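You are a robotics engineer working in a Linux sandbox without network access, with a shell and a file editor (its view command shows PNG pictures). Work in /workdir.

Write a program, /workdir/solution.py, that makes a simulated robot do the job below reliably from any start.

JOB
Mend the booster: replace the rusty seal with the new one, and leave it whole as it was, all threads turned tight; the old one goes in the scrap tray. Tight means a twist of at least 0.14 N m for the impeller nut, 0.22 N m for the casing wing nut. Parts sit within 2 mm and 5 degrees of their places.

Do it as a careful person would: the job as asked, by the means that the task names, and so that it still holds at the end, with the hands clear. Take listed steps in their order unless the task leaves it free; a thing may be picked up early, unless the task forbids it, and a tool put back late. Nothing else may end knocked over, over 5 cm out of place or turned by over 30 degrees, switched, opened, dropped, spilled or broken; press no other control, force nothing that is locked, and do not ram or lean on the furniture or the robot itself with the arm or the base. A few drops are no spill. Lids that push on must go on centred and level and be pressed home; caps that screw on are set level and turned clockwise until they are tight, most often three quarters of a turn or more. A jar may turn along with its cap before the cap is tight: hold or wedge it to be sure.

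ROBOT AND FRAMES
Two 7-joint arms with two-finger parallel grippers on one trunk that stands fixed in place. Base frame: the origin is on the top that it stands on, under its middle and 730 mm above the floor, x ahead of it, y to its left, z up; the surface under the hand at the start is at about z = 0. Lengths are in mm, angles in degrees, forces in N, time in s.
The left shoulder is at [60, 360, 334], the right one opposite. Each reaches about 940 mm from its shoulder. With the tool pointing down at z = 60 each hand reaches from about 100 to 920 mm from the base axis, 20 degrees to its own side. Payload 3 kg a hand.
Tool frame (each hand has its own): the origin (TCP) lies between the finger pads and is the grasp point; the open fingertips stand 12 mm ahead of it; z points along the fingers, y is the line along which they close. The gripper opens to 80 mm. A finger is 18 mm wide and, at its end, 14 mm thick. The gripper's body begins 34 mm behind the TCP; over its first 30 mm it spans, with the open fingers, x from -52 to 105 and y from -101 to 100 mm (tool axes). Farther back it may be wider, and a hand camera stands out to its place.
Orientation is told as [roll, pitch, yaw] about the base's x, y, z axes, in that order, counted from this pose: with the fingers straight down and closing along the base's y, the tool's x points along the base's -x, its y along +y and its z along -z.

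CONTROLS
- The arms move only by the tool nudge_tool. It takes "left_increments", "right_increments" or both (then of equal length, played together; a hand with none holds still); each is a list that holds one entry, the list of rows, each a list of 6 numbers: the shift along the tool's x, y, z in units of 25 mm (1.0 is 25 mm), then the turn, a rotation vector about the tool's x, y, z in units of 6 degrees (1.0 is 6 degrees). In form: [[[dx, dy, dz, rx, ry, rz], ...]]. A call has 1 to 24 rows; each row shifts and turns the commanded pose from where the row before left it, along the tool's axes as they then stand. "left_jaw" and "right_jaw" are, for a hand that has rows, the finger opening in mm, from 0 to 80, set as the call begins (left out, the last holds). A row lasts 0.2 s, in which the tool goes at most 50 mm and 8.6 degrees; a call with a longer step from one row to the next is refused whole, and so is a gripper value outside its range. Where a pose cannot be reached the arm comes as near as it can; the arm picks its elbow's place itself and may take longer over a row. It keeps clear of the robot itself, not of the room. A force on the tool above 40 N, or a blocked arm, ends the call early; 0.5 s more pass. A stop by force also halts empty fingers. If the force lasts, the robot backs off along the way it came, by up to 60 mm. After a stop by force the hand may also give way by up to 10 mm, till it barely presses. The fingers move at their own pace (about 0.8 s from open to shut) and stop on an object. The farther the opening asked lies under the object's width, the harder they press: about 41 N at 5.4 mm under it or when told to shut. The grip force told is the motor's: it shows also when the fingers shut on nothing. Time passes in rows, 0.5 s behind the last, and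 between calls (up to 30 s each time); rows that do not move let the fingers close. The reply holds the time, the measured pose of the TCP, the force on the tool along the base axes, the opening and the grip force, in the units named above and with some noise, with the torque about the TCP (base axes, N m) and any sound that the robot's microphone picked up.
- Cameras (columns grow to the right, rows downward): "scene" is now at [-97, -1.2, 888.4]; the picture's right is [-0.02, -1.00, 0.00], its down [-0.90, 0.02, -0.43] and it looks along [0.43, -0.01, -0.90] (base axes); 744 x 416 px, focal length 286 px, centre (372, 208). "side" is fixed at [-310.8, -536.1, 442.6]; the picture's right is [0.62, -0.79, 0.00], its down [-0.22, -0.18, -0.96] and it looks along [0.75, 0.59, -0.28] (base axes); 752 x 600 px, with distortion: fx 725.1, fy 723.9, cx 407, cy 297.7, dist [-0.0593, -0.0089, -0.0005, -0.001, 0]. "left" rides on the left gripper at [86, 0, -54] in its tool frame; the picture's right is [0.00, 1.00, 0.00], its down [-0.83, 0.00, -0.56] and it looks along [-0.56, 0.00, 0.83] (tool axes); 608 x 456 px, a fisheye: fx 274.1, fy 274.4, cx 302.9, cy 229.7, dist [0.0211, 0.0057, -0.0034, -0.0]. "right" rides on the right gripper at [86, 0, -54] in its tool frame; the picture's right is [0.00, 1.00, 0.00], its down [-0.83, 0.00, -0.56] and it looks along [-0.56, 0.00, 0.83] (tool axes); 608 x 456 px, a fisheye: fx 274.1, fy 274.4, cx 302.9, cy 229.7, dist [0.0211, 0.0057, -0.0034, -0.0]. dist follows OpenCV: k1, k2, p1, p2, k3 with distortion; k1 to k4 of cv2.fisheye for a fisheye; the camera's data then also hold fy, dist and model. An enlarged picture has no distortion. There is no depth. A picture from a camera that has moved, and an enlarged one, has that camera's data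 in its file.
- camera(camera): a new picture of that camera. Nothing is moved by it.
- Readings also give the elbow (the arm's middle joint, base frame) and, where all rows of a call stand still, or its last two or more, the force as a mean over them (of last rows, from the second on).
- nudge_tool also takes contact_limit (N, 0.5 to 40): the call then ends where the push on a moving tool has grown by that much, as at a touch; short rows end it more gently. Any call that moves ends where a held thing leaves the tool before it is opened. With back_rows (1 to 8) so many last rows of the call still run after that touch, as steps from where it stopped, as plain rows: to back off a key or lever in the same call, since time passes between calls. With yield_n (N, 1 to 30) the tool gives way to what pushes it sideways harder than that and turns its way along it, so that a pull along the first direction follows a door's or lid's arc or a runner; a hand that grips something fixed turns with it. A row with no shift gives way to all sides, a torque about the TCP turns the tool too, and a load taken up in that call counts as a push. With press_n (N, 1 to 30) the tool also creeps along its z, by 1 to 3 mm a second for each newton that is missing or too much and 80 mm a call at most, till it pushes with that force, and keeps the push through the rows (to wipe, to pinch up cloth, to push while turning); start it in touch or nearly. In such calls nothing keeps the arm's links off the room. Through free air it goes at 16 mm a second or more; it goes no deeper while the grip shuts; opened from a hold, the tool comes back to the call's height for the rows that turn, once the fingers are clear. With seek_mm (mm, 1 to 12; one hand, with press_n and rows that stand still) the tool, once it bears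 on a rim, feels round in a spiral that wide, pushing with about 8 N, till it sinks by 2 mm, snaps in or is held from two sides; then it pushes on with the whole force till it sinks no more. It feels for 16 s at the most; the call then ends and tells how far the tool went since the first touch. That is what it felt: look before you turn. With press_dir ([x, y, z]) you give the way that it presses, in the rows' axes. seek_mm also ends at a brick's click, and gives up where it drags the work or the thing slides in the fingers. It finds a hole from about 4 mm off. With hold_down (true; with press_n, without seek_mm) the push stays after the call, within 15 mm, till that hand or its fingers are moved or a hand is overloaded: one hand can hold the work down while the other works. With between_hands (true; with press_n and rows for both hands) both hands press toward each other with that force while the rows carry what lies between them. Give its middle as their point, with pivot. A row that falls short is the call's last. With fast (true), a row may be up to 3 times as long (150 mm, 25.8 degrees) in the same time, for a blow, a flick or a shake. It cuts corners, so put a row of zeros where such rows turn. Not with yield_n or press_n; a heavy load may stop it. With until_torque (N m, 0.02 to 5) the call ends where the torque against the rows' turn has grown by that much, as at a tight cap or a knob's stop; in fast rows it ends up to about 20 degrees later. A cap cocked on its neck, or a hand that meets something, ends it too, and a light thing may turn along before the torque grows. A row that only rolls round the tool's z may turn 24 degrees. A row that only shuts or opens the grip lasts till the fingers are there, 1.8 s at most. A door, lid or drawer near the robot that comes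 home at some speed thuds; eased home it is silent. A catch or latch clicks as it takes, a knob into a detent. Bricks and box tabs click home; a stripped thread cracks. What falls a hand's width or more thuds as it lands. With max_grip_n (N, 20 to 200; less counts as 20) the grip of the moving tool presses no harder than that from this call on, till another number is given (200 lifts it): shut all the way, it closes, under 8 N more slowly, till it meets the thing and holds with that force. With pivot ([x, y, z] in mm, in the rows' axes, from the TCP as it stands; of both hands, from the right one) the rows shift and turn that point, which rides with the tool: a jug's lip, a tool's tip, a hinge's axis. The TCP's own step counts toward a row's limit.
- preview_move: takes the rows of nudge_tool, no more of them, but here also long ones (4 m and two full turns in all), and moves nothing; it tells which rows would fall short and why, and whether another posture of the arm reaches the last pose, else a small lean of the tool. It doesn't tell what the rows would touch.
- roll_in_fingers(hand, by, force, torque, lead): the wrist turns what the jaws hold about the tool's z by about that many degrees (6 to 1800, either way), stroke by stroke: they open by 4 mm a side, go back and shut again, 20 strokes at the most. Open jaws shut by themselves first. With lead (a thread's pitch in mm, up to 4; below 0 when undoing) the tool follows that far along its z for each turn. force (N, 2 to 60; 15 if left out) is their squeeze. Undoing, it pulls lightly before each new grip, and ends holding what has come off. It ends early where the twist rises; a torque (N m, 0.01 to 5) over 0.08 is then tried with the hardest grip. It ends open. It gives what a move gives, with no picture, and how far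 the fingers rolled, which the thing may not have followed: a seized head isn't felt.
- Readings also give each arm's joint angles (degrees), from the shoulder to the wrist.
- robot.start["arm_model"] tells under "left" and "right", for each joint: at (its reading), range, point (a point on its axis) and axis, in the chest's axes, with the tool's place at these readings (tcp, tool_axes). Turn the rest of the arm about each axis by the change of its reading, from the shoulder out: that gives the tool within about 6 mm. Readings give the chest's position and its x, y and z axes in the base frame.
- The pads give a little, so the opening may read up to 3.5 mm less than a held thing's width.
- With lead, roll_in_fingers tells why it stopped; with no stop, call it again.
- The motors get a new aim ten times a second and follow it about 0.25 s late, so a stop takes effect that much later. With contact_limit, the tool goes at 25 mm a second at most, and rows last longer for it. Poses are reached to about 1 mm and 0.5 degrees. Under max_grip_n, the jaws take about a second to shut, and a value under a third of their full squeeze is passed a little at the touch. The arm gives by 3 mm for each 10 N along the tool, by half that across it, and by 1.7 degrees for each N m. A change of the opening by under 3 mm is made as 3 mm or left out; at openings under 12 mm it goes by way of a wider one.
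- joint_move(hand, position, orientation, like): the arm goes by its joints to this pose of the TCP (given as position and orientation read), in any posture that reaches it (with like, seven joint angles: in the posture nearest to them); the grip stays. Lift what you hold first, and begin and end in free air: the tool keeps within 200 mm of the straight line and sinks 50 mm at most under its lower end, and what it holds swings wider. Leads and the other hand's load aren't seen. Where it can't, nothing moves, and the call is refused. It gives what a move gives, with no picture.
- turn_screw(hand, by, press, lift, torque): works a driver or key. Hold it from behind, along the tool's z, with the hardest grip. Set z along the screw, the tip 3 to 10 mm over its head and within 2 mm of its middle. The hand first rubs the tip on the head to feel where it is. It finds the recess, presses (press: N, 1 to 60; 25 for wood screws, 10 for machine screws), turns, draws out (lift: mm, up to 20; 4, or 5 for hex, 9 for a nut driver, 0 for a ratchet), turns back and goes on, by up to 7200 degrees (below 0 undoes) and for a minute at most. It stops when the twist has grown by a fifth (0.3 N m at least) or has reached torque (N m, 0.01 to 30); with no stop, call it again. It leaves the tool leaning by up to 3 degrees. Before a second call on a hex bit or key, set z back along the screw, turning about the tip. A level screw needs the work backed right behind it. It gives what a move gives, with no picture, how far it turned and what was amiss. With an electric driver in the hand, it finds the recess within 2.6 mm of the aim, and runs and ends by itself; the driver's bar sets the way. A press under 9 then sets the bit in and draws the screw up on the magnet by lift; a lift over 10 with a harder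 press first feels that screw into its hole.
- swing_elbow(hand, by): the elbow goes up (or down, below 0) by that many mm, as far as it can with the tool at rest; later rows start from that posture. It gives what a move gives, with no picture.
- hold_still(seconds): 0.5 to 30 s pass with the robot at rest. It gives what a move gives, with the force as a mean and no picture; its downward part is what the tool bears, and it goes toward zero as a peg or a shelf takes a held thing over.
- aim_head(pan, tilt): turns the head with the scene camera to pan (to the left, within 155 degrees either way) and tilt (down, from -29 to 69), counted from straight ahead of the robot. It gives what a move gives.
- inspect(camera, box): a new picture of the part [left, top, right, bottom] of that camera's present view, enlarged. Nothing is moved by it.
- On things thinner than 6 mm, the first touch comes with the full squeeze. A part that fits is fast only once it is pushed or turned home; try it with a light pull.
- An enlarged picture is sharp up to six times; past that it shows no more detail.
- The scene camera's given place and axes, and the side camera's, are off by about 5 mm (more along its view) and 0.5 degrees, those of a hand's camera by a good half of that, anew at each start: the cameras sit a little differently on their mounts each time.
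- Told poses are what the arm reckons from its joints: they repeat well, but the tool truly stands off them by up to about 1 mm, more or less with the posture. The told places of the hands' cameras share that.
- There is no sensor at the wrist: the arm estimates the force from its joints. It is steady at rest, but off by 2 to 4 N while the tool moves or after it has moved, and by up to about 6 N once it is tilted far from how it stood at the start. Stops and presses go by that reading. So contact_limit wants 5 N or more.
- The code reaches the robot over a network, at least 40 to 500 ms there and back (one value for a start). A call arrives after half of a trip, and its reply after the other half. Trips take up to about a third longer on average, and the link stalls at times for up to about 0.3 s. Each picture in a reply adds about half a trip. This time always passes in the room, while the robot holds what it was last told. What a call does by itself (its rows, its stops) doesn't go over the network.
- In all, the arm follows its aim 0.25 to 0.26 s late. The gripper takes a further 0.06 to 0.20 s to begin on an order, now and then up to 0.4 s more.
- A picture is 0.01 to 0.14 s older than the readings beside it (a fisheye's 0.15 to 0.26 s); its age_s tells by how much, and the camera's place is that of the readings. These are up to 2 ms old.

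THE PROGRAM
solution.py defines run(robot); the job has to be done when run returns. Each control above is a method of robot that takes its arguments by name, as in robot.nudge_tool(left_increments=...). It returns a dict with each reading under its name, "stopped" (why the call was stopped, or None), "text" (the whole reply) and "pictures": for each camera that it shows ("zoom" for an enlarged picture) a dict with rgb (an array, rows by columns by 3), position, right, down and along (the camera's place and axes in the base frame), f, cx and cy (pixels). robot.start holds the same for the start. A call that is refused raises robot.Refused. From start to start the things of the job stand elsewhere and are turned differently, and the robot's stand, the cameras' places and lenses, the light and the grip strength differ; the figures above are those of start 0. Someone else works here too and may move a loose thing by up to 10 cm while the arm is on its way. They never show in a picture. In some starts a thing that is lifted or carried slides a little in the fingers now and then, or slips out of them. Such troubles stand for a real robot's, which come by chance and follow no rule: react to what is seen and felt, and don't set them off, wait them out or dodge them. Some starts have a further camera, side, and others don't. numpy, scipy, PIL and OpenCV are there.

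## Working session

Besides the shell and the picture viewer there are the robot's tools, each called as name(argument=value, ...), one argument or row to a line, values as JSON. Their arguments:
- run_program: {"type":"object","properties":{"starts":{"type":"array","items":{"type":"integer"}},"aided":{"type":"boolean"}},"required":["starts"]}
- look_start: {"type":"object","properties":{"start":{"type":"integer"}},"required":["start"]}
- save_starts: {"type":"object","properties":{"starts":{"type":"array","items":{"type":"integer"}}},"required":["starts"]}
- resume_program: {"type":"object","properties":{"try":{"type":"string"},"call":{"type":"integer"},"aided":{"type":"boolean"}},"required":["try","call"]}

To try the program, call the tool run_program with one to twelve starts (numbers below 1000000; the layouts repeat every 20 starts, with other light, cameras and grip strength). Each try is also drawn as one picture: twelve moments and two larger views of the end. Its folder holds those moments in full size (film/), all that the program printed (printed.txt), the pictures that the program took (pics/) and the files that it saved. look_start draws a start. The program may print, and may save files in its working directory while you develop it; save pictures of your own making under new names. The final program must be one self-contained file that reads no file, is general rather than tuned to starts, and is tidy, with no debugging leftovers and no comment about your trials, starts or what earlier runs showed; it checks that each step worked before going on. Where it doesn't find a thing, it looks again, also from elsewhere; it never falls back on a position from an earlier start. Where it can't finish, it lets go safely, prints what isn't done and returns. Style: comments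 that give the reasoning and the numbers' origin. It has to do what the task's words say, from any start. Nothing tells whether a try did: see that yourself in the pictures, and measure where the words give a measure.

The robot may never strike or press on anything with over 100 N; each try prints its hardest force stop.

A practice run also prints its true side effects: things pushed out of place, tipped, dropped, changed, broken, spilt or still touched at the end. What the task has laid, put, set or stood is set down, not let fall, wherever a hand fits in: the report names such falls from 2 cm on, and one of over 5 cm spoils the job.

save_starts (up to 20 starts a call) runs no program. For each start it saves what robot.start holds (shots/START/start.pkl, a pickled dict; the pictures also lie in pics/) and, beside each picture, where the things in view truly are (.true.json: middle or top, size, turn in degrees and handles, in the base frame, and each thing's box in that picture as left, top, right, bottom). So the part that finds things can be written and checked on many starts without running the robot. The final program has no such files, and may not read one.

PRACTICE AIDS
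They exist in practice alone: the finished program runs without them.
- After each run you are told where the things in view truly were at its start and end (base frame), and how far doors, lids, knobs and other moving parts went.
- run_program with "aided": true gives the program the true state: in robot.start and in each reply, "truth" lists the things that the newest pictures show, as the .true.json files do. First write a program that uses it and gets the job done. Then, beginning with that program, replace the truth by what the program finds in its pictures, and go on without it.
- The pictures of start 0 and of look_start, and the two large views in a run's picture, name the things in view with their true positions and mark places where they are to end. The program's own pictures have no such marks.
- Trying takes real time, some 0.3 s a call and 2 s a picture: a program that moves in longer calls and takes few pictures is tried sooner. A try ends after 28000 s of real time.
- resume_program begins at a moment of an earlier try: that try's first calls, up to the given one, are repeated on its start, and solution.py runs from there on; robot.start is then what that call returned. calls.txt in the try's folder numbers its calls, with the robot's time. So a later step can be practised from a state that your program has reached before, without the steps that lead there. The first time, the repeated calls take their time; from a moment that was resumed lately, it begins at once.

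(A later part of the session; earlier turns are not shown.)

View /tmp/m1.png

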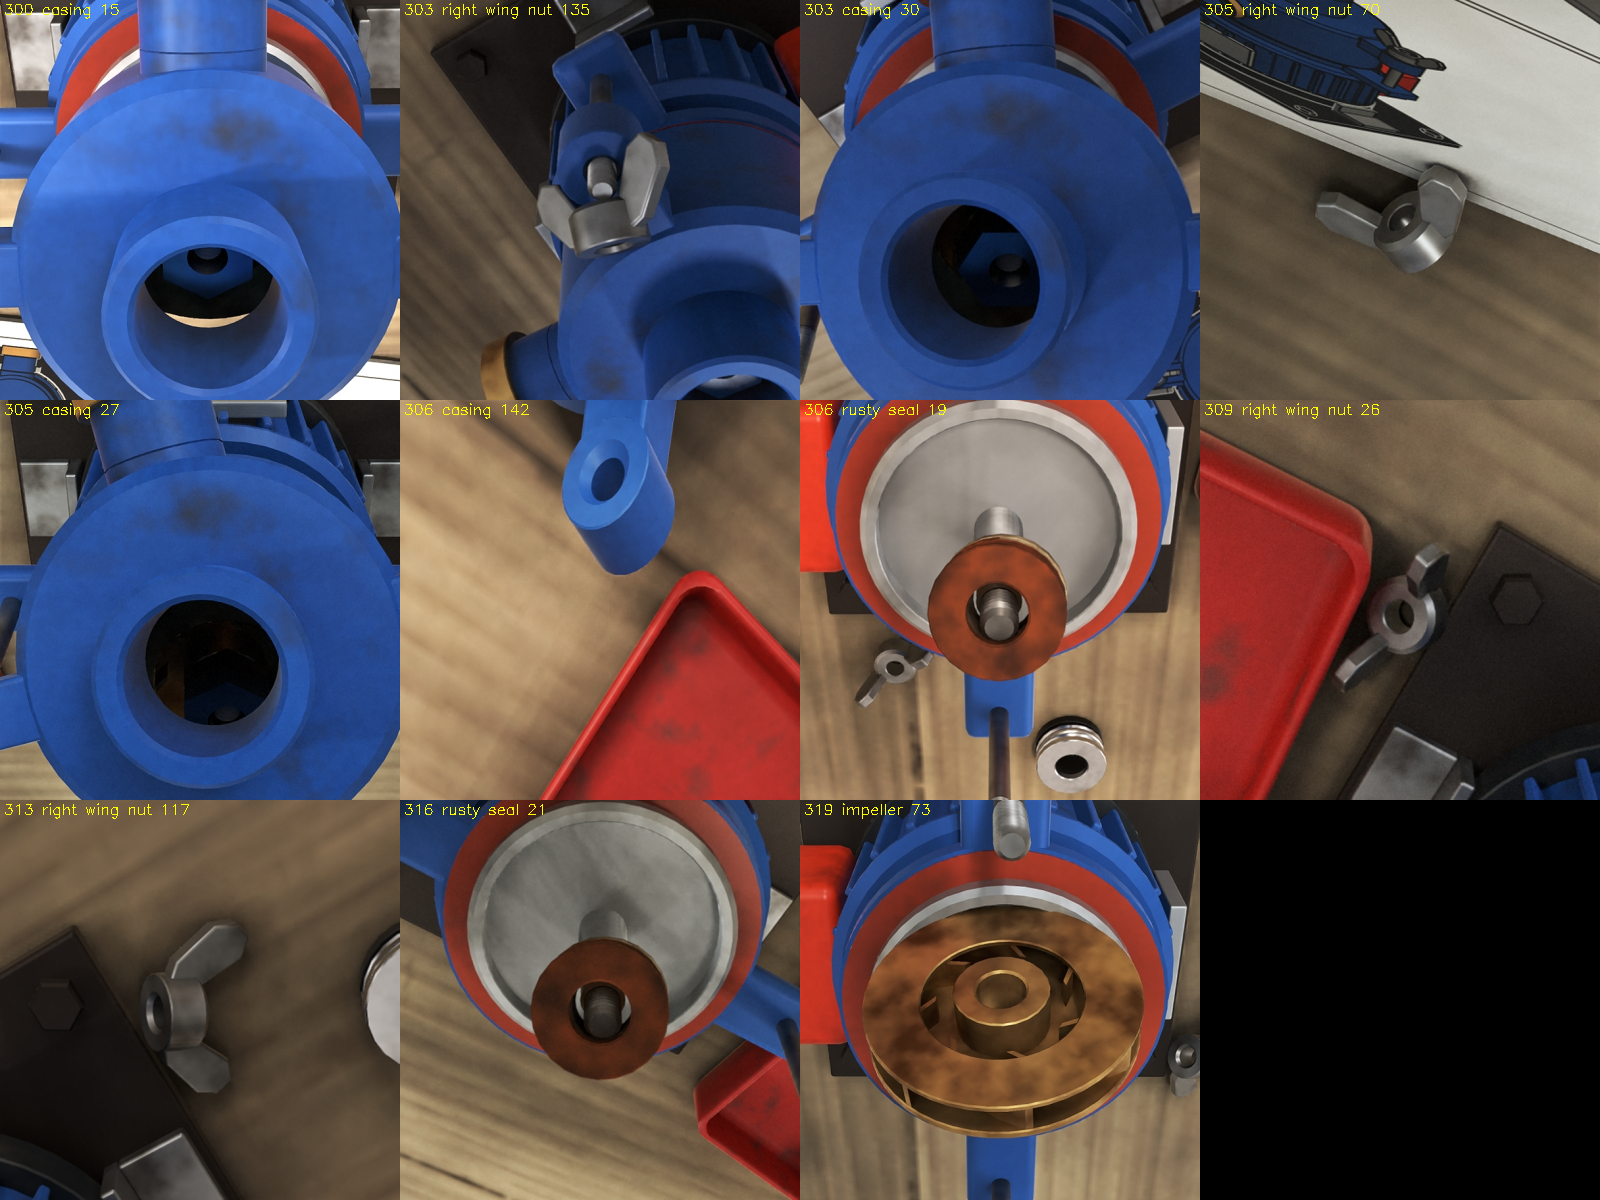

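```bash
cd /workdir && cat src/30_vision.py src/40_parts.py
```

```text
# ------------------------------------------------------------------ pictures

BENCH = np.array([330.0, 0.0, 0.0])  # middle of the area that both arms can work in


class View:
    """A picture with its camera.

    `error` is the camera's shift and turn in its own axes, `wood` the bench's tint in that camera.
    """

    def __init__(self, picture, error=np.zeros(6), wood=None):
        self.picture, self.wood = picture, wood
        self.rgb = np.asarray(picture['rgb'], np.float32)
        self.tensors, self.paints = {}, {}
        self.correct(error)

    def correct(self, error):
        told = np.array([self.picture[key] for key in ('right', 'down', 'along')], float).T
        self.place = np.array(self.picture['position'], float) + told @ error[:3]
        self.axes = told @ Rotation.from_rotvec(error[3:], degrees=True).as_matrix()

    def project(self, points):
        x, y, z = np.moveaxis((np.asarray(points, float) - self.place) @ self.axes, -1, 0)
        lens = self.picture
        if lens.get('model') == 'fisheye':
            off = np.maximum(np.hypot(x, y), 1e-9)
            angle = np.arctan2(off, z)
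            scale = angle * np.polyval([*lens['dist'][::-1], 1.0], angle ** 2) / off
        else:
            scale = 1 / np.maximum(z, 1e-3)
        return np.stack([lens['cx'] + lens['f'] * x * scale,
                         lens['cy'] + lens.get('fy', lens['f']) * y * scale], -1)

    def scale(self, point):
        """Pixels per mm at a point."""
        ends = self.project([point, point + self.axes[:, 0]])
        return float(np.linalg.norm(ends[1] - ends[0]))

    def edges(self, blur):
        """Colour structure tensor, scaled so that a step of n grey levels gives n squared."""
        blur = round(max(blur, 0.8), 1)
        if blur not in self.tensors:
            soft = cv2.GaussianBlur(self.rgb, (0, 0), blur)
            gain = math.sqrt(2 * math.pi * (blur ** 2 + 1)) / 8  # Sobel's weights add up to 8
            dx, dy = (cv2.Sobel(soft, cv2.CV_32F, i, 1 - i) * gain for i in (1, 0))
            self.tensors[blur] = np.dstack([(dx * dx).mean(2), (dx * dy).mean(2), (dy * dy).mean(2)])
        return self.tensors[blur]

    def contrast(self, pixels, normals, blur):
        """Edge strength across and along the given normals."""
        xx, xy, yy = np.moveaxis(sample(self.edges(blur), pixels), -1, 0)
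        nx, ny = normals[..., 0], normals[..., 1]
        across = np.maximum(xx * nx * nx + 2 * xy * nx * ny + yy * ny * ny, 0)
        return np.sqrt(across), np.sqrt(np.maximum(xx + yy - across, 0))

    def tints(self):
        """log(R/B), log(R/G) and log brightness: shade changes only the last."""
        logs = np.log(cv2.GaussianBlur(self.rgb, (0, 0), 0.7) + 8)
        return np.dstack([logs[..., 0] - logs[..., 2], logs[..., 0] - logs[..., 1], logs.mean(2)])

    def learn_wood(self):
        """Take the wood's tint from a wide view, in which most of the bench is bare."""
        pixels = self.project(BENCH + grid(330, 10))
        pixels = pixels[((pixels > 0) & (pixels < self.rgb.shape[1::-1])).all(1)]
        tints = sample(self.tints(), pixels[None])[0]
        self.wood = np.median(tints[tints[:, 0] > np.percentile(tints[:, 0], 40)], axis=0)

    def paint(self, colour):
        """A map from 0 to 1 of one colour, judged against the wood so that the cast drops out."""
        if not self.paints:
            warm, ruddy, light = np.moveaxis(self.tints() - self.wood, -1, 0)

            def ramp(values, start, end):
                return np.clip((values - start) / (end - start), 0, 1)

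            # Against wood, log(R/B) is -1.4 on the pump, -0.35 on grey and white and +0.6 on brass;
            # log(R/G) is +0.9 on the tray.
            blue, red = ramp(warm, -0.7, -1.1), ramp(ruddy, 0.35, 0.65)
            grey = ramp(warm, -0.1, -0.25) * (1 - blue)
            brass = ramp(warm, 0.2, 0.45) * (1 - red)
            self.paints = {'blue': blue, 'red': red, 'grey': grey, 'brass': brass,
                           'white': grey * ramp(light, 0.1, 0.35),
                           'wood': (1 - blue) * (1 - red) * (1 - grey) * (1 - brass)}
        return self.paints[colour]

    def outline(self, strokes):
        """Middles and normals in the picture of short 3-D strokes [..., 2, 3]."""
        ends = self.project(strokes)
        run = ends[..., 1, :] - ends[..., 0, :]
        run /= np.maximum(np.linalg.norm(run, axis=-1, keepdims=True), 1e-9)
        return ends.mean(-2), run[..., ::-1] * [1, -1]


def sample(image, pixels):
    pixels = np.clip(pixels, -9, 9999).astype(np.float32)
    return cv2.remap(image, pixels[..., 0], pixels[..., 1], cv2.INTER_LINEAR)


def circle(radius, z, centre=(0.0, 0.0), count=None, arc=(0, 360)):
    """A level circle, or an arc of it, as short strokes."""
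    count = count or int(min(16 + 2 * radius, 56) * (arc[1] - arc[0]) / 360)
    angles = np.radians(arc[0] + (np.arange(count)[:, None] + [0.45, 0.55]) * (arc[1] - arc[0]) / count)
    return np.stack([centre[0] + radius * np.cos(angles), centre[1] + radius * np.sin(angles),
                     np.full(angles.shape, float(z))], -1)


def line(start, end, count):
    shares = (np.arange(count)[:, None, None] + np.array([0.45, 0.55])[:, None]) / count
    return np.array(start, float) + shares * (np.array(end, float) - start)


def polygon(corners, count):
    return np.concatenate([line(corners[i - 1], corner, count) for i, corner in enumerate(corners)])


def rectangle(half_x, half_y, z, count):
    return polygon([(half_x, half_y, z), (-half_x, half_y, z), (-half_x, -half_y, z),
                    (half_x, -half_y, z)], count)


def attitude(where):
    """Axes of a part at [x, y, z, yaw, tilt about base x, tilt about base y]."""
    return Rotation.from_rotvec([where[4], where[5], 0.0], degrees=True).as_matrix() @ spin(where[3])


def placed(strokes, where):
    return strokes @ attitude(where).T + where[:3]


def match(view, strokes, reach, blur=1.0):
    """For each stroke the nearest edge within `reach` pixels: its place, normal and weight."""
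    middles, normals = view.outline(strokes)
    steps = np.arange(-reach - 0.5, reach + 0.6, 0.5)
    pixels = middles[:, None] + steps[:, None] * normals[:, None]
    across, along = view.contrast(pixels, normals[:, None], blur)
    before, here, after = across[:, :-2], across[:, 1:-1], across[:, 2:]
    # An edge peaks across the stroke and runs within 27 degrees of it; under 5 levels it is grain.
    peak = (here >= before) & (here > after) & (here > 5) & (here > 2 * along[:, 1:-1])
    merit = peak * here / (here + 15) * np.exp(-0.5 * (steps[1:-1] / reach) ** 2)
    rows, best = np.arange(len(merit)), merit.argmax(1)
    a, b, c = before[rows, best], here[rows, best], after[rows, best]
    shift = steps[1:-1][best] + 0.25 * (a - c) / np.minimum(a - 2 * b + c, -1e-6) * peak[rows, best]
    return middles + shift[:, None] * normals, normals, peak[rows, best] * b / (b + 15)


def misfit(view, strokes, matched):
    found, normals, weights = matched
    return weights * ((view.project(strokes.mean(1)) - found) * normals).sum(1)


def refine(view, strokes, where, freedom):
    """Pull an outline onto the picture's edges.

    Each row of `freedom` is a change of `where` that is to be expected. Returns the pose and the
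    share of the outline that lies on an edge.
    """
    freedom = np.atleast_2d(np.array(freedom, float))
    amounts = np.zeros(len(freedom))
    scale = view.scale(where[:3])
    for reach in (1.2, 0.8, 0.5, 0.35):  # mm
        matched = match(view, placed(strokes, where + amounts @ freedom), max(reach * scale, 1.5))
        amounts = least_squares(
            lambda a: np.append(misfit(view, placed(strokes, where + a @ freedom), matched), 0.5 * a),
            amounts, loss='soft_l1', f_scale=0.5, max_nfev=12).x
    where = where + amounts @ freedom
    weights = match(view, placed(strokes, where), max(0.3 * scale, 1.0))[2]
    return where, float((weights > 0).mean())


def search(view, strokes, starts, shifts, blur):
    """Score the outline at each start pose, moved by each shift. Returns (score, pose), best first."""
    ranked = []
    for where in starts:
        base = placed(strokes, where)
        normals = view.outline(base)[1]
        scores = []
        for part in np.array_split(shifts, 1 + len(shifts) // 4000):
            pixels = view.project(base.mean(1) + part[:, None])
            across, along = view.contrast(pixels, normals, blur * view.scale(where[:3]))
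            scores.append((across / (across + 20) - 0.7 * along / (along + 20)).mean(1))
        scores = np.concatenate(scores)
        best = scores.argmax()
        ranked.append((float(scores[best]), where + np.append(shifts[best], [0, 0, 0])))
    return sorted(ranked, key=lambda entry: -entry[0])


def probe(view, patches, yaws, places):
    """Coarse search by colour. `patches` holds (strokes, colour map) pairs that should agree.

    Returns the product of the patches' mean values at the best place, and that pose.
    """
    best = (-1.0, None)
    for yaw in yaws:
        scores = np.ones(len(places))
        for strokes, image in patches:
            points = strokes.mean(1) @ spin(yaw).T
            scores *= np.concatenate([sample(image, view.project(points + part[:, None])).mean(1)
                                      for part in np.array_split(places, 1 + len(places) // 8000)])
        if scores.max() > best[0]:
            best = (float(scores.max()), np.array([*places[scores.argmax()], yaw, 0, 0]))
    return best


def grid(reach, step):
    """Level shifts that fill a disc."""
    ticks = np.arange(-math.floor(reach / step), math.floor(reach / step) + 1) * step
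    x, y = np.meshgrid(ticks, ticks)
    return np.stack([x, y, 0 * x], -1)[np.hypot(x, y) <= reach]


def calibrate(views, strokes, where):
    """The hand camera's mounting error and a fixed part's pose, from views all round that part."""
    def unpack(values):
        for view in views:
            view.correct(values[:6])
        return where + [values[6], values[7], 0, values[8], 0, 0]

    expected = np.array([3, 3, 5, 0.3, 0.3, 0.3, 9, 9, 9])  # the mount's stated tolerance
    values = np.zeros(9)
    for reach in (12.0, 2.0, 0.0, 0.0):
        here = unpack(values)
        matches = []
        for view in views:
            # At first the views disagree by millimetres, so each finds the part on its own.
            own = here
            if reach:
                own = search(view, strokes, [here], grid(reach, 0.5), 0.5)[0][1]
                own = refine(view, strokes, own, np.diag([1, 1, 2, 1, 0, 0])[:4])[0]
            matches.append(match(view, placed(strokes, own), max(0.4 * view.scale(here[:3]), 1.5)))

        def misfits(trial):
            outline = placed(strokes, unpack(trial))
            return np.concatenate([trial / expected]
                                  + [misfit(v, outline, m) for v, m in zip(views, matches)])

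        values = least_squares(misfits, values, loss='soft_l1', f_scale=0.5, max_nfev=25).x
    shares = [(m[2] > 0).mean() for m in matches]
    return values[:6], unpack(values), shares


class HandCamera:
    """The camera on a hand, with what has been learnt about it."""

    def __init__(self, robot, arm):
        self.robot, self.arm = robot, arm
        self.lens = robot.start['pictures'][arm.side]
        self.mount = {key: arm.axes.T @ self.lens[key] for key in ('right', 'down', 'along')}
        self.offset = arm.axes.T @ (self.lens['position'] - arm.position)
        self.error, self.wood = np.zeros(6), None

    def learn_wood(self):
        view = View(self.robot.camera(camera=self.arm.side)['pictures'][self.arm.side])
        view.learn_wood()
        self.wood = view.wood

    def look(self, point, radius):
        """An enlarged picture of what lies within `radius` of a point."""
        now = {key: self.arm.axes @ axis for key, axis in self.mount.items()}
        now['position'] = self.arm.position + self.arm.axes @ self.offset
        whole = View({**self.lens, **now}, self.error, self.wood)
        return enlarge(self.robot, self.arm.side, whole, point, radius, self.error)


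def enlarge(robot, camera, whole, point, radius, error=np.zeros(6)):
    size = np.array(whole.rgb.shape[1::-1], float)
    half = min(whole.picture['f'] * radius / np.linalg.norm(point[:3] - whole.place), size[1] / 2)
    middle = np.clip(whole.project(point[:3]), half, size - half)
    reply = robot.inspect(camera=camera, box=np.append(middle - half, middle + half).tolist())
    return View(reply['pictures']['zoom'], error, whole.wood)


# ------------------------------------------------------------------ the parts
# An outline is given the camera's bearing, because only the near half of a foot shows.

STUD = 58.0  # from the shaft to each stud, along the pump's y
STUD_TOP, SHAFT_TOP = 135.0, 128.7


def near_arc(radius, z, facing):
    return circle(radius, z, arc=(facing - 60, facing + 60))


def seal_outline(facing):
    return np.concatenate([circle(13.8, 16), circle(6.4, 15.7), near_arc(14, 0.6, facing)])


def spacer_outline(facing):
    return np.concatenate([circle(10.8, 9), circle(7, 9), circle(6.2, 8.4), near_arc(11, 0.6, facing)])


def impeller_outline(facing):
    return np.concatenate([circle(28.9, 9.6), circle(17.05, 9.6), circle(10, 11.7), circle(5.35, 11.6),
                           near_arc(29, 0.5, facing)])


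def hex_outline(facing):
    corners = np.array([spin(angle) @ [10.97, 0, 0] for angle in range(0, 360, 60)])  # 19 across flats
    strokes = [polygon(corners + [0, 0, 13], 6), circle(4.2, 13)]
    for i, corner in enumerate(corners):
        if abs(wrap(60 * i - 30 - facing)) < 61:
            strokes.append(line(corners[i - 1], corner, 5))
    return np.concatenate(strokes)


def wing_outline(facing):
    strokes = [circle(3.4, 8.5), near_arc(8, 0, facing)]
    for turn in (0, 180):
        half = [circle(8, 7.7, arc=(25, 155)), circle(6.8, 9, arc=(25, 155))]
        for side in (-2, 2):
            half += [line((8, side, 14), (13, side, 19), 4), line((13, side, 19), (17, side, 19), 4)]
        strokes.append(np.concatenate(half) @ spin(turn).T)
    return np.concatenate(strokes)


def casing_top():
    """The inlet pipe's rim and the shoulder of the body."""
    return np.concatenate([circle(14.25, 68.3), circle(18, 68), circle(36.9, 45.15), circle(39.9, 41.75)])


def casing_outline(facing):
    strokes = [casing_top()]
    for side in (-1, 1):
        lug, outward = (0, side * STUD), 90 * side
        strokes += [circle(3.5, 45, lug), circle(9.5, 45, lug, arc=(outward - 110, outward + 110))]
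    return np.concatenate(strokes)


def closed_pump():
    """The casing and the hubs of both wing nuts, whichever way their wings stand."""
    hubs = [circle(radius, z, (0, side)) for side in (-STUD, STUD)
            for radius, z in ((3.4, 135.5), (6.8, 136), (8, 134.7))]
    return np.concatenate([casing_top() + [0, 0, 82]] + hubs)


@dataclass(eq=False)
class Part:
    name: str
    outline: Callable
    radius: float  # of its footprint
    height: float
    seat: float  # height of its foot on the pump
    grip: float  # of the TCP over its foot; on the bench the fingertips need 12.4 of that
    width: float  # what the opening reads with it in the fingers
    jaw: float  # the opening with which the fingers pass it
    period: float = 0.0  # the hand's yaw for a grip recurs at this angle; 0 if it is round
    side: float = 0.0  # of its seat, along the pump's y
    pitch: float = 0.0
    tight: float = 0.0  # the twist asked for
    guided: float = 2.0  # from this far over its seat, it can be let go and pushed home
    where: np.ndarray = None  # None while it is in the hand or not yet found
    lost: bool = False  # it has slipped, so `where` is a guess
    home: np.ndarray = None  # the hand's pose for setting it aside
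    pickup: np.ndarray = None  # and the one for taking it from where it lay at first


def wing_nut(name, side):
    """It is held by the hub, with its wings between the fingers; open, they pass round the wings."""
    return Part(name, wing_outline, radius=19, height=19.5, seat=127, grip=14.5, width=14.7, jaw=39,
                period=180, side=side, pitch=1.0, tight=0.22)


LEFT_NUT, RIGHT_NUT = wing_nut('left wing nut', STUD), wing_nut('right wing nut', -STUD)
CASING = Part('casing', casing_outline, radius=69, height=68, seat=82, grip=62, width=37.6, jaw=54, period=180)
HEX_NUT = Part('impeller nut', hex_outline, radius=11, height=13, seat=119, grip=14.5, width=18.3, jaw=30,
               period=60, pitch=1.25, tight=0.14)
IMPELLER = Part('impeller', impeller_outline, radius=29, height=12, seat=107, grip=14.5, width=57.4, jaw=74)
SPACER = Part('spacer', spacer_outline, radius=11, height=9, seat=98, grip=14, width=21, jaw=34)
# On the shaft a seal can't be gripped lower than 20: the camera's bracket would meet a stud.
OLD_SEAL = Part('rusty seal', seal_outline, radius=14, height=16, seat=82, grip=20, width=26.8, jaw=35)
NEW_SEAL = Part('new seal', seal_outline, radius=14, height=16, seat=82, grip=15, width=26.8, jaw=42,
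                guided=28)

STACK = [LEFT_NUT, RIGHT_NUT, CASING, HEX_NUT, IMPELLER, SPACER]  # in the order in which they come off
PARTS = STACK + [OLD_SEAL, NEW_SEAL]


def outline_at(view, part, where):
    return part.outline(bearing(where, view.place) - where[3])


def tint(view, colour, strokes, where):
    return float(sample(view.paint(colour), view.project(placed(strokes, where))).mean())


def fit(view, part, guess, shifts, step, turn):
    """Find an upright part at one of the shifts, `step` apart, and within `turn` degrees of a guess.

    Returns its pose and the share of its outline that lies on edges.
    """
    yaw_step = math.degrees(max(1.5 * step, 1.5) / part.radius)  # the rim moves by 1.5 steps
    turns = math.ceil(min(turn, part.period / 2) / yaw_step)
    ranked = []
    for yaw in guess[3] + yaw_step * np.arange(-turns, turns + 1):
        start = upright(guess, guess[2], yaw)
        ranked += search(view, outline_at(view, part, start), [start], shifts, 0.8 * step)
    best = max(ranked, key=lambda entry: entry[0])[1]
    # From one view, height and distance can't be told apart, so only one of them is left free.
    leeway = [0.15, 0.15, 2] if shifts[:, 2].any() else [2, 2, 0]
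    where, share = refine(view, outline_at(view, part, best), best,
                          np.diag([*leeway, 5 if part.period else 0, 0, 0])[:4])
    if part is CASING:  # only the outlet's brass ring tells its front from its back
        front, back = (tint(view, 'brass', line((x, -10, 44), (x, 10, 44), 6), where) for x in (-58, 58))
        where[3] += 180 if back > front + 0.2 else 0
    if part in (OLD_SEAL, NEW_SEAL):  # they differ only by the rust, whose colour is between red and brass
        rusty = sum(tint(view, colour, circle(11, 16), where) for colour in ('red', 'brass')) > 0.4
        share *= rusty == (part is OLD_SEAL)
    return where, share
```

```bash
cd /workdir && cat src/50_coarse.py src/60_bench.py src/70_hand.py
```

```text
# ------------------------------------------------------------------ the big things

def leaflet_rim(margin):
    """The leaflet's face, 420 x 306 mm, leaning back 30 degrees; its origin is the middle of its foot."""
    slope = np.array([0.5, 0.0, 0.866])
    low, high, side = -margin * slope, (306 + margin) * slope, np.array([0, 210.0 + margin, 0])
    return polygon([low - side, low + side, high + side, high - side], 9)


def spot_pump(view):
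    blue = view.paint('blue')
    patches = [(circle(32, 114), blue), (circle(18, 124), blue), (circle(52, 114), 1 - 0.7 * blue)]
    return probe(view, patches, [0], BENCH + grid(380, 5))


def spot_leaflet(view):
    white = view.paint('white')
    patches = [(leaflet_rim(-12), white), (leaflet_rim(-70), white), (leaflet_rim(20), 1 - white)]
    where = probe(view, patches, range(-60, 61, 6), BENCH + grid(380, 15))[1]
    patches = [(leaflet_rim(-4), white), (leaflet_rim(6), 1 - white)]
    return probe(view, patches, where[3] + np.arange(-6, 7), where[:3] + grid(30, 2))


def spot_tray(view, around=BENCH, reach=380):
    """A red patch of about its size first, then its rim, which is 4.5 wide round a floor of 100 x 80."""
    red = view.paint('red')
    patches = [(rectangle(50, 40, 15, 6), red), (rectangle(25, 20, 4, 2), red),
               (rectangle(64, 54, 15, 6), 1 - 0.8 * red)]
    where = probe(view, patches, range(0, 180, 15), around + grid(reach, 8))[1]
    patches = [(rectangle(52.5, 42.5, 25, 12), red), (rectangle(58, 48, 25, 12), 1 - 0.8 * red)]
    return probe(view, patches, where[3] + np.arange(-30, 31, 2), where[:3] + grid(14, 1))


def spot_seal(view):
    """Only a first guess: a grey dot of its size with wood all round."""
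    return probe(view, [(circle(9, 12), view.paint('grey')), (circle(23, 8), view.paint('wood'))],
                 [0], BENCH + grid(380, 3))


def spot_walls(view):
    """The x and y at which the bench ends, ahead and on the left: where no 50 mm of wood are seen."""
    x, y = np.meshgrid(np.arange(100, 1000, 5.0), np.arange(-500, 1000, 5.0))
    wood = sample(view.paint('wood'), view.project(np.dstack([x, y, 0 * x]))) > 0.5
    wood = cv2.morphologyEx(wood.astype(np.uint8), cv2.MORPH_OPEN, np.ones((10, 10), np.uint8)) > 0
    return np.array([x[wood].max(), y[wood].max()])

# ------------------------------------------------------------------ keeping clear

MARGIN = 6.0  # between the hand and anything that it isn't meant to touch
ROOMY = 12.0  # the same where there is a choice of place


def hand_boxes(opening, load=None):
    """The hand as boxes [middle, half size] in tool axes, as measured in pictures and by touch."""
    half = opening / 2
    boxes = [[(0, 0, 2), (9.5, half + 14.5, 10.4)],  # fingers
             [(0, 0, -21), (11, half + 27, 13)],  # their shanks
             [(0, 0, -95), (27, 103, 61)],  # body
             [(27, 0, -67), (81, 17, 26)],  # camera and its bracket
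             [(0, 0, -145), (46, 46, 60)]]  # flange
    if load:
        boxes.append([(0, 0, load.grip - load.height / 2), (load.radius, load.radius, load.height / 2)])
    return np.array(boxes)


def balls(strokes, radius):
    points = strokes.mean(1)
    return np.column_stack([points, np.full(len(points), radius)])


def moved(cloud, where):
    return np.column_stack([placed(cloud[:, :3], where), cloud[:, 3]])


def motor_cloud():
    """Base plate, motor, terminal box, lugs, studs and shaft, as balls [x, y, z, radius]."""
    cloud = [balls(rectangle(58, 66, 4, 16), 6), balls(line((0, 0, 82), (0, 0, SHAFT_TOP - 6), 6), 6)]
    cloud += [balls(circle(37, z, count=24), 10) for z in (15, 30, 45, 60, 75)]
    cloud += [balls(rectangle(9, 20, z, 5) + [54, 0, 0], 5) for z in (30, 45, 60)]
    for side in (-STUD, STUD):
        cloud += [balls(line((0, 0.7 * side, 72), (0, 1.1 * side, 72), 3), 11),
                  balls(line((0, side, 80), (0, side, STUD_TOP), 10), 4)]
    return np.concatenate(cloud)


def part_cloud(part):
    if part is CASING:
        return np.concatenate([balls(circle(31, z, count=20), 10) for z in (10, 35)] + [
            balls(circle(11, 60, count=8), 9), balls(line((0, -65, 37), (0, 65, 37), 10), 11),
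            balls(line((-30, 0, 29), (-55, 0, 29), 3), 17)])
    return np.concatenate([balls(circle(part.radius - 4, z, count=12), 4) for z in (4, part.height - 4)])


def leaflet_cloud():
    """Its face and the prop behind; the balls' size covers the head camera's error as well."""
    return np.concatenate([balls(line((x, -210, z), (x, 210, z), 28), 14) for z in range(0, 266, 15)
                           for x in (0.577 * z, 193 - 0.15 * z)])


def wall_cloud(ahead, left):
    """Balls so large that they are flat, set 25 nearer for the head camera's error."""
    return np.array([[ahead + 1e5, 0, 0, 1e5 + 25], [0, left + 1e5, 0, 1e5 + 25]])


def robot_cloud(shoulder):
    """The left arm's base and the head's post, on the slim side: the robot has the last word on them."""
    x, y = shoulder * [1, -1]
    return np.concatenate([balls(line((x, y, 0), (x, y, 420), 14), 95),
                           balls(line((0, 0, 0), (0, 0, 120), 10), 16)])


class Bench:
    """What stands where, and how near the hand would come to it."""

    def __init__(self, shoulder):
        self.shoulder = shoulder
        self.pump = self.tray = self.leaflet = self.walls = None
        self.barred = []  # poses that the arm failed to get to

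    def cloud(self, *ignored, homes=False):
        """Everything but these parts; with `homes`, also the others as they will stand when set aside."""
        clouds = [robot_cloud(self.shoulder), wall_cloud(*self.walls), moved(motor_cloud(), self.pump),
                  moved(leaflet_cloud(), self.leaflet)]
        clouds += [moved(balls(rectangle(52.5, 42.5, z, 18), 3.5), self.tray) for z in (10, 22.5)]
        for part in PARTS:
            if part not in ignored and part.where is not None:
                clouds.append(moved(part_cloud(part), part.where))
            if part not in ignored and homes and part.home is not None:
                clouds.append(moved(part_cloud(part), upright(part.home, 0, part.home[3])))
        return np.concatenate(clouds)

    def holds(self, point):
        """True for the part of the bench that belongs to this job; other work lies farther off."""
        return point[0] > 40 and (point[:2] < self.walls).all() and gap(point, self.pump) < 490

    def bars(self, there):
        return any(gap(aloft(there), aloft(failed)) < 20 and np.abs(there[3:] - failed[3:]).max() < 20
                   for failed in self.barred)

    def clearance(self, poses, boxes, cloud):
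        """The least distance between the hand and anything else over these poses, up to 30."""
        least = 30.0
        for there in poses:
            axes = tool_axes(*there[3:])
            near = cloud[np.linalg.norm(cloud[:, :3] - backed(there, 110)[:3], axis=1) - cloud[:, 3] < 260]
            outside = np.abs(((near[:, :3] - there[:3]) @ axes)[:, None] - boxes[:, 0]) - boxes[:, 1]
            distances = np.linalg.norm(np.maximum(outside, 0), axis=2).min(1)
            # The wrist's bend lies 88 toward the shoulder and reaches 135 to each side.
            for side in (-65, 0, 65):
                bend = there[:3] - WRIST * axes[:, 2] + spin(bearing(there, self.shoulder)) @ [88, side, 0]
                distances = np.minimum(distances, np.linalg.norm(near[:, :3] - bend, axis=1) - 78)
            least = (distances - near[:, 3]).min(initial=least)
        return least

    def free_spots(self, part):
        """Places in reach with room for a part, the handiest first; none beside the head's post."""
        cloud = self.cloud(part, homes=True)
        spots = [spot for spot in BENCH + grid(600, 15)
                 if self.holds(spot) and spot[0] > 120 and FOLDED + 15 < gap(spot, self.shoulder) < REACH
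                 and (np.linalg.norm(cloud[:, :2] - spot[:2], axis=1) - cloud[:, 3]).min() > part.radius + 20]
        handy = self.shoulder + [360, 100]
        return sorted(spots, key=lambda spot: gap(spot, self.pump) + 1.5 * gap(spot, handy))

    def hinders(self, part, home):
        """True if the part, set aside like that, would be in the hand's way to another."""
        body = moved(part_cloud(part), upright(home, 0, home[3]))
        return any(self.clearance([there], hand_boxes(other.jaw, other), body) < ROOMY
                   for other in PARTS if other is not part
                   for there in (other.home, other.pickup) if there is not None and gap(there, home) < 220)

# ------------------------------------------------------------------ finding and handling

SEEN = 0.55  # share of an outline on edges from which a part counts as found
LEANS = (0, 12, 24, 35, -12, -24, 40)


def grip_height(part, lean):
    """With a lean the fingertips' corner dips, and so does the camera's, at (105, -57) in tool axes."""
    sin, cos = math.sin(math.radians(lean)), math.cos(math.radians(lean))
    return max(part.grip + 9.5 * abs(sin), 105 * sin - 57 * cos + 3)


class Hand:
    """Finds, takes and sets down parts with the right arm.

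    `hold` is the held part's foot in the tool's axes, then the part's yaw less the hand's, and the
    lean at which the part hangs upright.
    """

    def __init__(self, robot):
        self.robot = robot
        self.arm = Arm(robot, 'right')
        self.camera = HandCamera(robot, self.arm)
        self.bench = Bench(self.arm.shoulder)
        self.held = self.hold = None

    # -- moving

    def height(self):
        """Of the TCP on its ways. A part is carried just over the studs, so that it can't fall far."""
        return STUD_TOP + 15 + self.held.grip if self.held else TRAVEL

    def move(self, *targets, **options):
        """As Arm.go, with an eye on the held part: without it the fingers shut further."""
        arrived, part = self.arm.go(*targets, **options), self.held
        if part and self.arm.opening < part.width - 3:
            self.held, part.where, part.lost = None, upright(self.arm.position), True
            raise Mishap(f'the {part.name} slipped out of the fingers')
        return arrived

    def follow(self, legs, **options):
        """Go through lists of poses, and set the elbow right after each. False if stopped."""
        for leg in legs:
            if not self.move(*leg, rest=1, **options):
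                return False
            self.arm.raise_elbow()
        return True

    def rise(self):
        if self.arm.aim[2] < self.height() - 5:
            self.arm.raise_elbow()
            if not self.follow([[aloft(self.arm.aim, self.height())]]):
                raise Mishap(f'the arm was stopped as it rose ({self.arm.stop})')
        if not self.held:
            self.arm.untwist()

    def travel(self, target, jaw=None):
        """The way down is taken at half speed, and 60 at a time since the elbow drifts most there."""
        arm = self.arm
        self.rise()
        boxes = hand_boxes(max(arm.opening, jaw or 0), self.held)
        way = self.way(aloft(target, self.height()), boxes, self.bench.cloud())
        if way is None:
            self.bench.barred.append(target)
            raise Mishap('the hand finds no free way')
        stages = between(way[-1], [target], 60, 7.5) if target[2] < way[-1][2] else []
        if not (self.follow([way], jaw=jaw) and self.follow([[stage] for stage in stages], step=20)):
            self.bench.barred.append(target)
            raise Mishap(f'the arm was stopped on its way ({arm.stop})')
        arm.trim(0.6)

    def way(self, target, boxes, cloud):
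        """Up, across and down along the fingers; by way of the pump, or over the leaflet, if need be."""
        low = self.height()
        start, end = aloft(self.arm.aim, low), aloft(target, low)
        over_pump = pose(self.bench.pump, low, (start[3] + end[3]) / 2)
        least = min(0, self.bench.clearance([start], boxes, cloud) - 1)
        for z, stops in itertools.product(sorted({low, low + 18, TRAVEL, 290, 350}), ([], [over_pump])):
            corners = [pose(there, max(there[2], z), *there[3:]) for there in (start, *stops, end)]
            across = map(self.arm.unfolded, between(start, corners, 40, 7.5))
            way = [start, *across, end, target]
            if self.bench.clearance(between(start, way, 20, 12), boxes, cloud) > least and self.arm.can_reach(*way):
                return way
        return None

    def choose(self, targets, boxes, cloud, margin):
        """The first of the poses that the hand can get to with that much room to spare, or None."""
        for target in targets:
            if (self.arm.span(target) >= FOLDED + 3 and not self.bench.bars(target)
                    and self.bench.clearance([target], boxes, cloud) >= margin and self.way(target, boxes, cloud)):
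                return target
        return None

    def yaws(self, point, phase=0.0, period=15.0, best=None):
        """The hand's yaws over a point that equal `phase`; first those near `best`, or easy for the wrist."""
        middle = self.arm.middle_yaw(point)
        yaws = middle + wrap(phase - middle, period) + np.arange(-360, 361, period)
        best = middle if best is None else best
        return sorted(yaws[abs(yaws - middle) <= 150], key=lambda yaw: abs(yaw - best))

    def hover(self, point):
        """Go where the camera sees a point of the bench, as nearly over it as can be."""
        places = [point[:2] + (self.bench.pump[:2] - point[:2]) * share for share in (0, 0.25, 0.5, 0.75, 1)]
        # The camera looks back under the hand, so it should be on the side away from the pump.
        outward = bearing(point, self.bench.pump)
        targets = (pose(place, self.height(), yaw) for place in places
                   for yaw in sorted(self.yaws(place, period=30), key=lambda yaw: abs(wrap(yaw - outward)))[:6])
        target = self.choose(targets, hand_boxes(self.arm.opening, self.held), self.bench.cloud(), MARGIN)
        if target is None:
            raise Trouble('there is no free place to look from')
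        self.travel(target)

    # -- finding

    def sight(self, part, guess, reach, turn):
        """Look closely for a part near a guess, from where the hand is. Returns its pose or None."""
        view = self.camera.look(guess[:3] + [0, 0, part.height / 2], part.radius + reach + 10)
        where, share = fit(view, part, guess, grid(reach, 0.5), 0.5, turn)
        return where if share >= SEEN else None

    def scan(self, part, middle):
        """Look for a part within 110 of a place. That picture is coarse, so each likeness is checked."""
        self.hover(middle)
        view = self.camera.look(middle[:3], part.radius + 120)
        shifts = grid(110, 1.8)
        known = [other.where for other in PARTS if other is not part and other.where is not None]
        for _ in range(3):
            for where in known:
                shifts = shifts[np.linalg.norm(middle[:2] + shifts[:, :2] - where[:2], axis=1) > 18]
            likeness, share = fit(view, part, middle, shifts, 1.8, 180)
            where = self.sight(part, likeness, 5, 15) if share > SEEN else None
            if where is not None:
                return where
            known = [likeness]
        return None

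    def find(self, part):
        """Look where the part was last seen, and then ever farther round that place."""
        last = part.where
        self.hover(last)
        where = self.sight(part, upright(last, 0, last[3]), 15, 30)
        for offset in sorted(grid(690, 115), key=np.linalg.norm):
            middle = upright(last[:3] + offset, 0, last[3])
            if where is None and self.bench.holds(middle):
                where = self.scan(part, middle)
        if where is None:
            raise Trouble(f"the {part.name} isn't to be seen standing anywhere")
        part.where, part.lost = where, False

    def find_tray(self):
        """Look where the tray was, and then round that place."""
        last = self.bench.tray
        for offset in sorted(grid(150, 100), key=np.linalg.norm):
            self.hover(last[:3] + offset)
            score, where = spot_tray(self.camera.look(last[:3] + offset, 190), last[:3] + offset, 130)
            if score > 0.5:
                self.bench.tray = where
                return
        raise Trouble("the scrap tray isn't to be seen")

    # -- taking

    def grips(self, part, leans):
        """Poses for taking a part off the bench. Held as it was set down, it goes back turned as it was."""
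        where, best = part.where, None if part.home is None else part.home[3]
        skews = (0, -9, 9, -18, 18, -27, 27) if part.side else (0,)  # wings have 29 of play in the fingers
        for lean, skew in itertools.product(leans, skews):
            for yaw in self.yaws(where, where[3] + skew, part.period or 5, best):
                yield pose(where, where[2] + grip_height(part, lean), yaw, lean)

    def choose_grip(self, part, cloud):
        """Upright if possible. The boxes and balls err on the big side, so at a pinch 2 mm will do."""
        for leans, margin in (([0], ROOMY), (LEANS, MARGIN), (LEANS, 2)):
            target = self.choose(self.grips(part, leans), hand_boxes(part.jaw), cloud, margin)
            if target is not None:
                return target
        raise Trouble(f'the hand has no room to take the {part.name}')

    def grasp(self, part, target):
        """Come down round a part whose place is known, and shut. True if it is in the fingers."""
        arm = self.arm
        if not (arm.settle(backed(target, min(part.height, 25) + FINGERTIP + 3 - min(part.grip, 15)))
                and arm.go(target, step=3, contact_limit=8)):
            return False
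        arm.jaws(0)
        if abs(arm.opening - part.width) > 2:
            arm.jaws(part.jaw)
            return False
        hand = arm.measured()
        offset = (part.where[:3] - hand[:3]) @ tool_axes(*hand[3:])
        self.hold = np.array([offset[0], 0.0, offset[2], part.where[3] - hand[3], hand[4]])
        self.held, part.where = part, None
        return True

    def take(self, part):
        """Take a part off the bench, with the hand upright.

        From a cramped place it is first fetched out with a leaning hand. It may be moved at any
        time, so the hand looks again on its way down.
        """
        for _ in range(7):
            self.find(part)
            target = self.choose_grip(part, self.bench.cloud(part))
            if target[4]:
                self.reserve(part, target[4])
            elif part.home is None:
                part.home = target
            self.travel(backed(target, 50), jaw=part.jaw)
            where = self.sight(part, part.where, 4, 10)
            if where is None:
                continue
            target[:2], target[3] = where[:2], target[3] + wrap(where[3] - part.where[3], 180)
            part.where = where
            if self.grasp(part, target):
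                if not target[4]:
                    return
                self.park()
        raise Trouble(f"the {part.name} couldn't be taken")

    # -- holding

    def carried(self):
        """Where the held part should be."""
        hand = self.arm.measured()
        foot = hand[:3] + tool_axes(*hand[3:]) @ self.hold[:3]
        return upright(foot, foot[2], hand[3] + self.hold[3])

    def bring(self, where, yaw, tilt=0.0):
        """The hand's pose that puts the held part's foot at `where`."""
        lean = self.hold[4] + tilt
        return np.array([*(where[:3] - tool_axes(yaw, lean) @ self.hold[:3]), yaw, lean])

    def has_slid(self):
        """True if the held part's outline isn't within 1.7 of where it should be, as the camera sees it."""
        part, expected = self.held, self.carried()
        view = self.camera.look(expected[:3] + [0, 0, part.grip * 0.6], part.radius + 12)
        strokes = outline_at(view, part, expected)
        turns = range(-30, 31, 6) if part.side else [0]  # wings have play between the fingers
        best = search(view, strokes, [expected + [0, 0, 0, turn, 0, 0] for turn in turns], grid(1, 0.5), 0.4)
        where, share = refine(view, strokes, best[0][1], np.diag([1, 1, 1, 3, 2, 2]))
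        expected[3] = where[3]
        found, due = (view.project(placed(strokes, there).mean(1)) for there in (where, expected))
        return share < 0.45 or np.sqrt(((found - due) ** 2).sum(1).mean()) > 1.7 * view.scale(where[:3])

    # -- setting down

    def set_down(self, target):
        """Lower the held part till it touches, with the hand near that pose; let go and draw back."""
        self.travel(backed(target, 25))
        if self.move(target + [0, 0, 6, 0, 0], step=3, contact_limit=8):
            self.move(target - [0, 0, 4, 0, 0], step=1, contact_limit=6)
        foot = self.carried()
        self.release(upright(foot, 0, foot[3]))

    def release(self, where):
        part, self.held = self.held, None
        part.where = where
        self.arm.jaws(part.jaw)
        self.arm.go(backed(self.arm.aim, 30), step=15)
        self.arm.rebase()

    def is_bare(self, spot, radius):
        """True if nothing over 4 mm wide lies there; the cracks between the planks are narrower."""
        view = self.camera.look(spot, radius + 10)
        x, y = np.meshgrid(*[np.arange(-radius, radius, 1.5)] * 2)
        wood = sample(view.paint('wood'), view.project(spot + np.dstack([x, y, 0 * x])))
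        other = (wood < 0.5) & (np.hypot(x, y) < radius)
        return cv2.erode(other.astype(np.uint8), np.ones((3, 3), np.uint8)).sum() < 6

    def suits(self, part, home, lean, cloud):
        """True if the part can be set down there with that lean, and taken again with none."""
        boxes, leaning = hand_boxes(part.jaw, part), pose(home, grip_height(part, lean), home[3], lean)
        return (self.bench.clearance([home, leaning], boxes, cloud) >= ROOMY and not self.bench.hinders(part, home)
                and all(self.choose([there], boxes, cloud, 0) is not None for there in ([home, leaning] if lean else [home])))

    def homes(self, part, lean=0.0):
        """Poses for setting a part aside, at places 40 or more apart."""
        cloud, found = self.bench.cloud(part, homes=True), []
        for spot in self.bench.free_spots(part):
            for yaw in self.yaws(spot, period=10)[:24]:
                home = pose(spot, part.grip, yaw)
                if all(gap(home, other) >= 40 for other in found) and self.suits(part, home, lean, cloud):
                    found.append(home)
                    yield home

    def reserve(self, part, lean=0.0):
        """See that a part's home is bare wood, or else find it another."""
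        planned = part.home is not None and self.suits(part, part.home, lean, self.bench.cloud(part))
        for home in itertools.chain([part.home] if planned else [], self.homes(part, lean)):
            self.hover(home)
            if self.is_bare(np.append(home[:2], 0), part.radius + 15):
                part.home = home
                return
        raise Trouble(f'there is no free place for the {part.name}')

    def park(self):
        part = self.held
        if part.home is None or self.bench.bars(part.home):
            self.reserve(part)
        self.set_down(self.bring(upright(part.home), part.home[3]))
```

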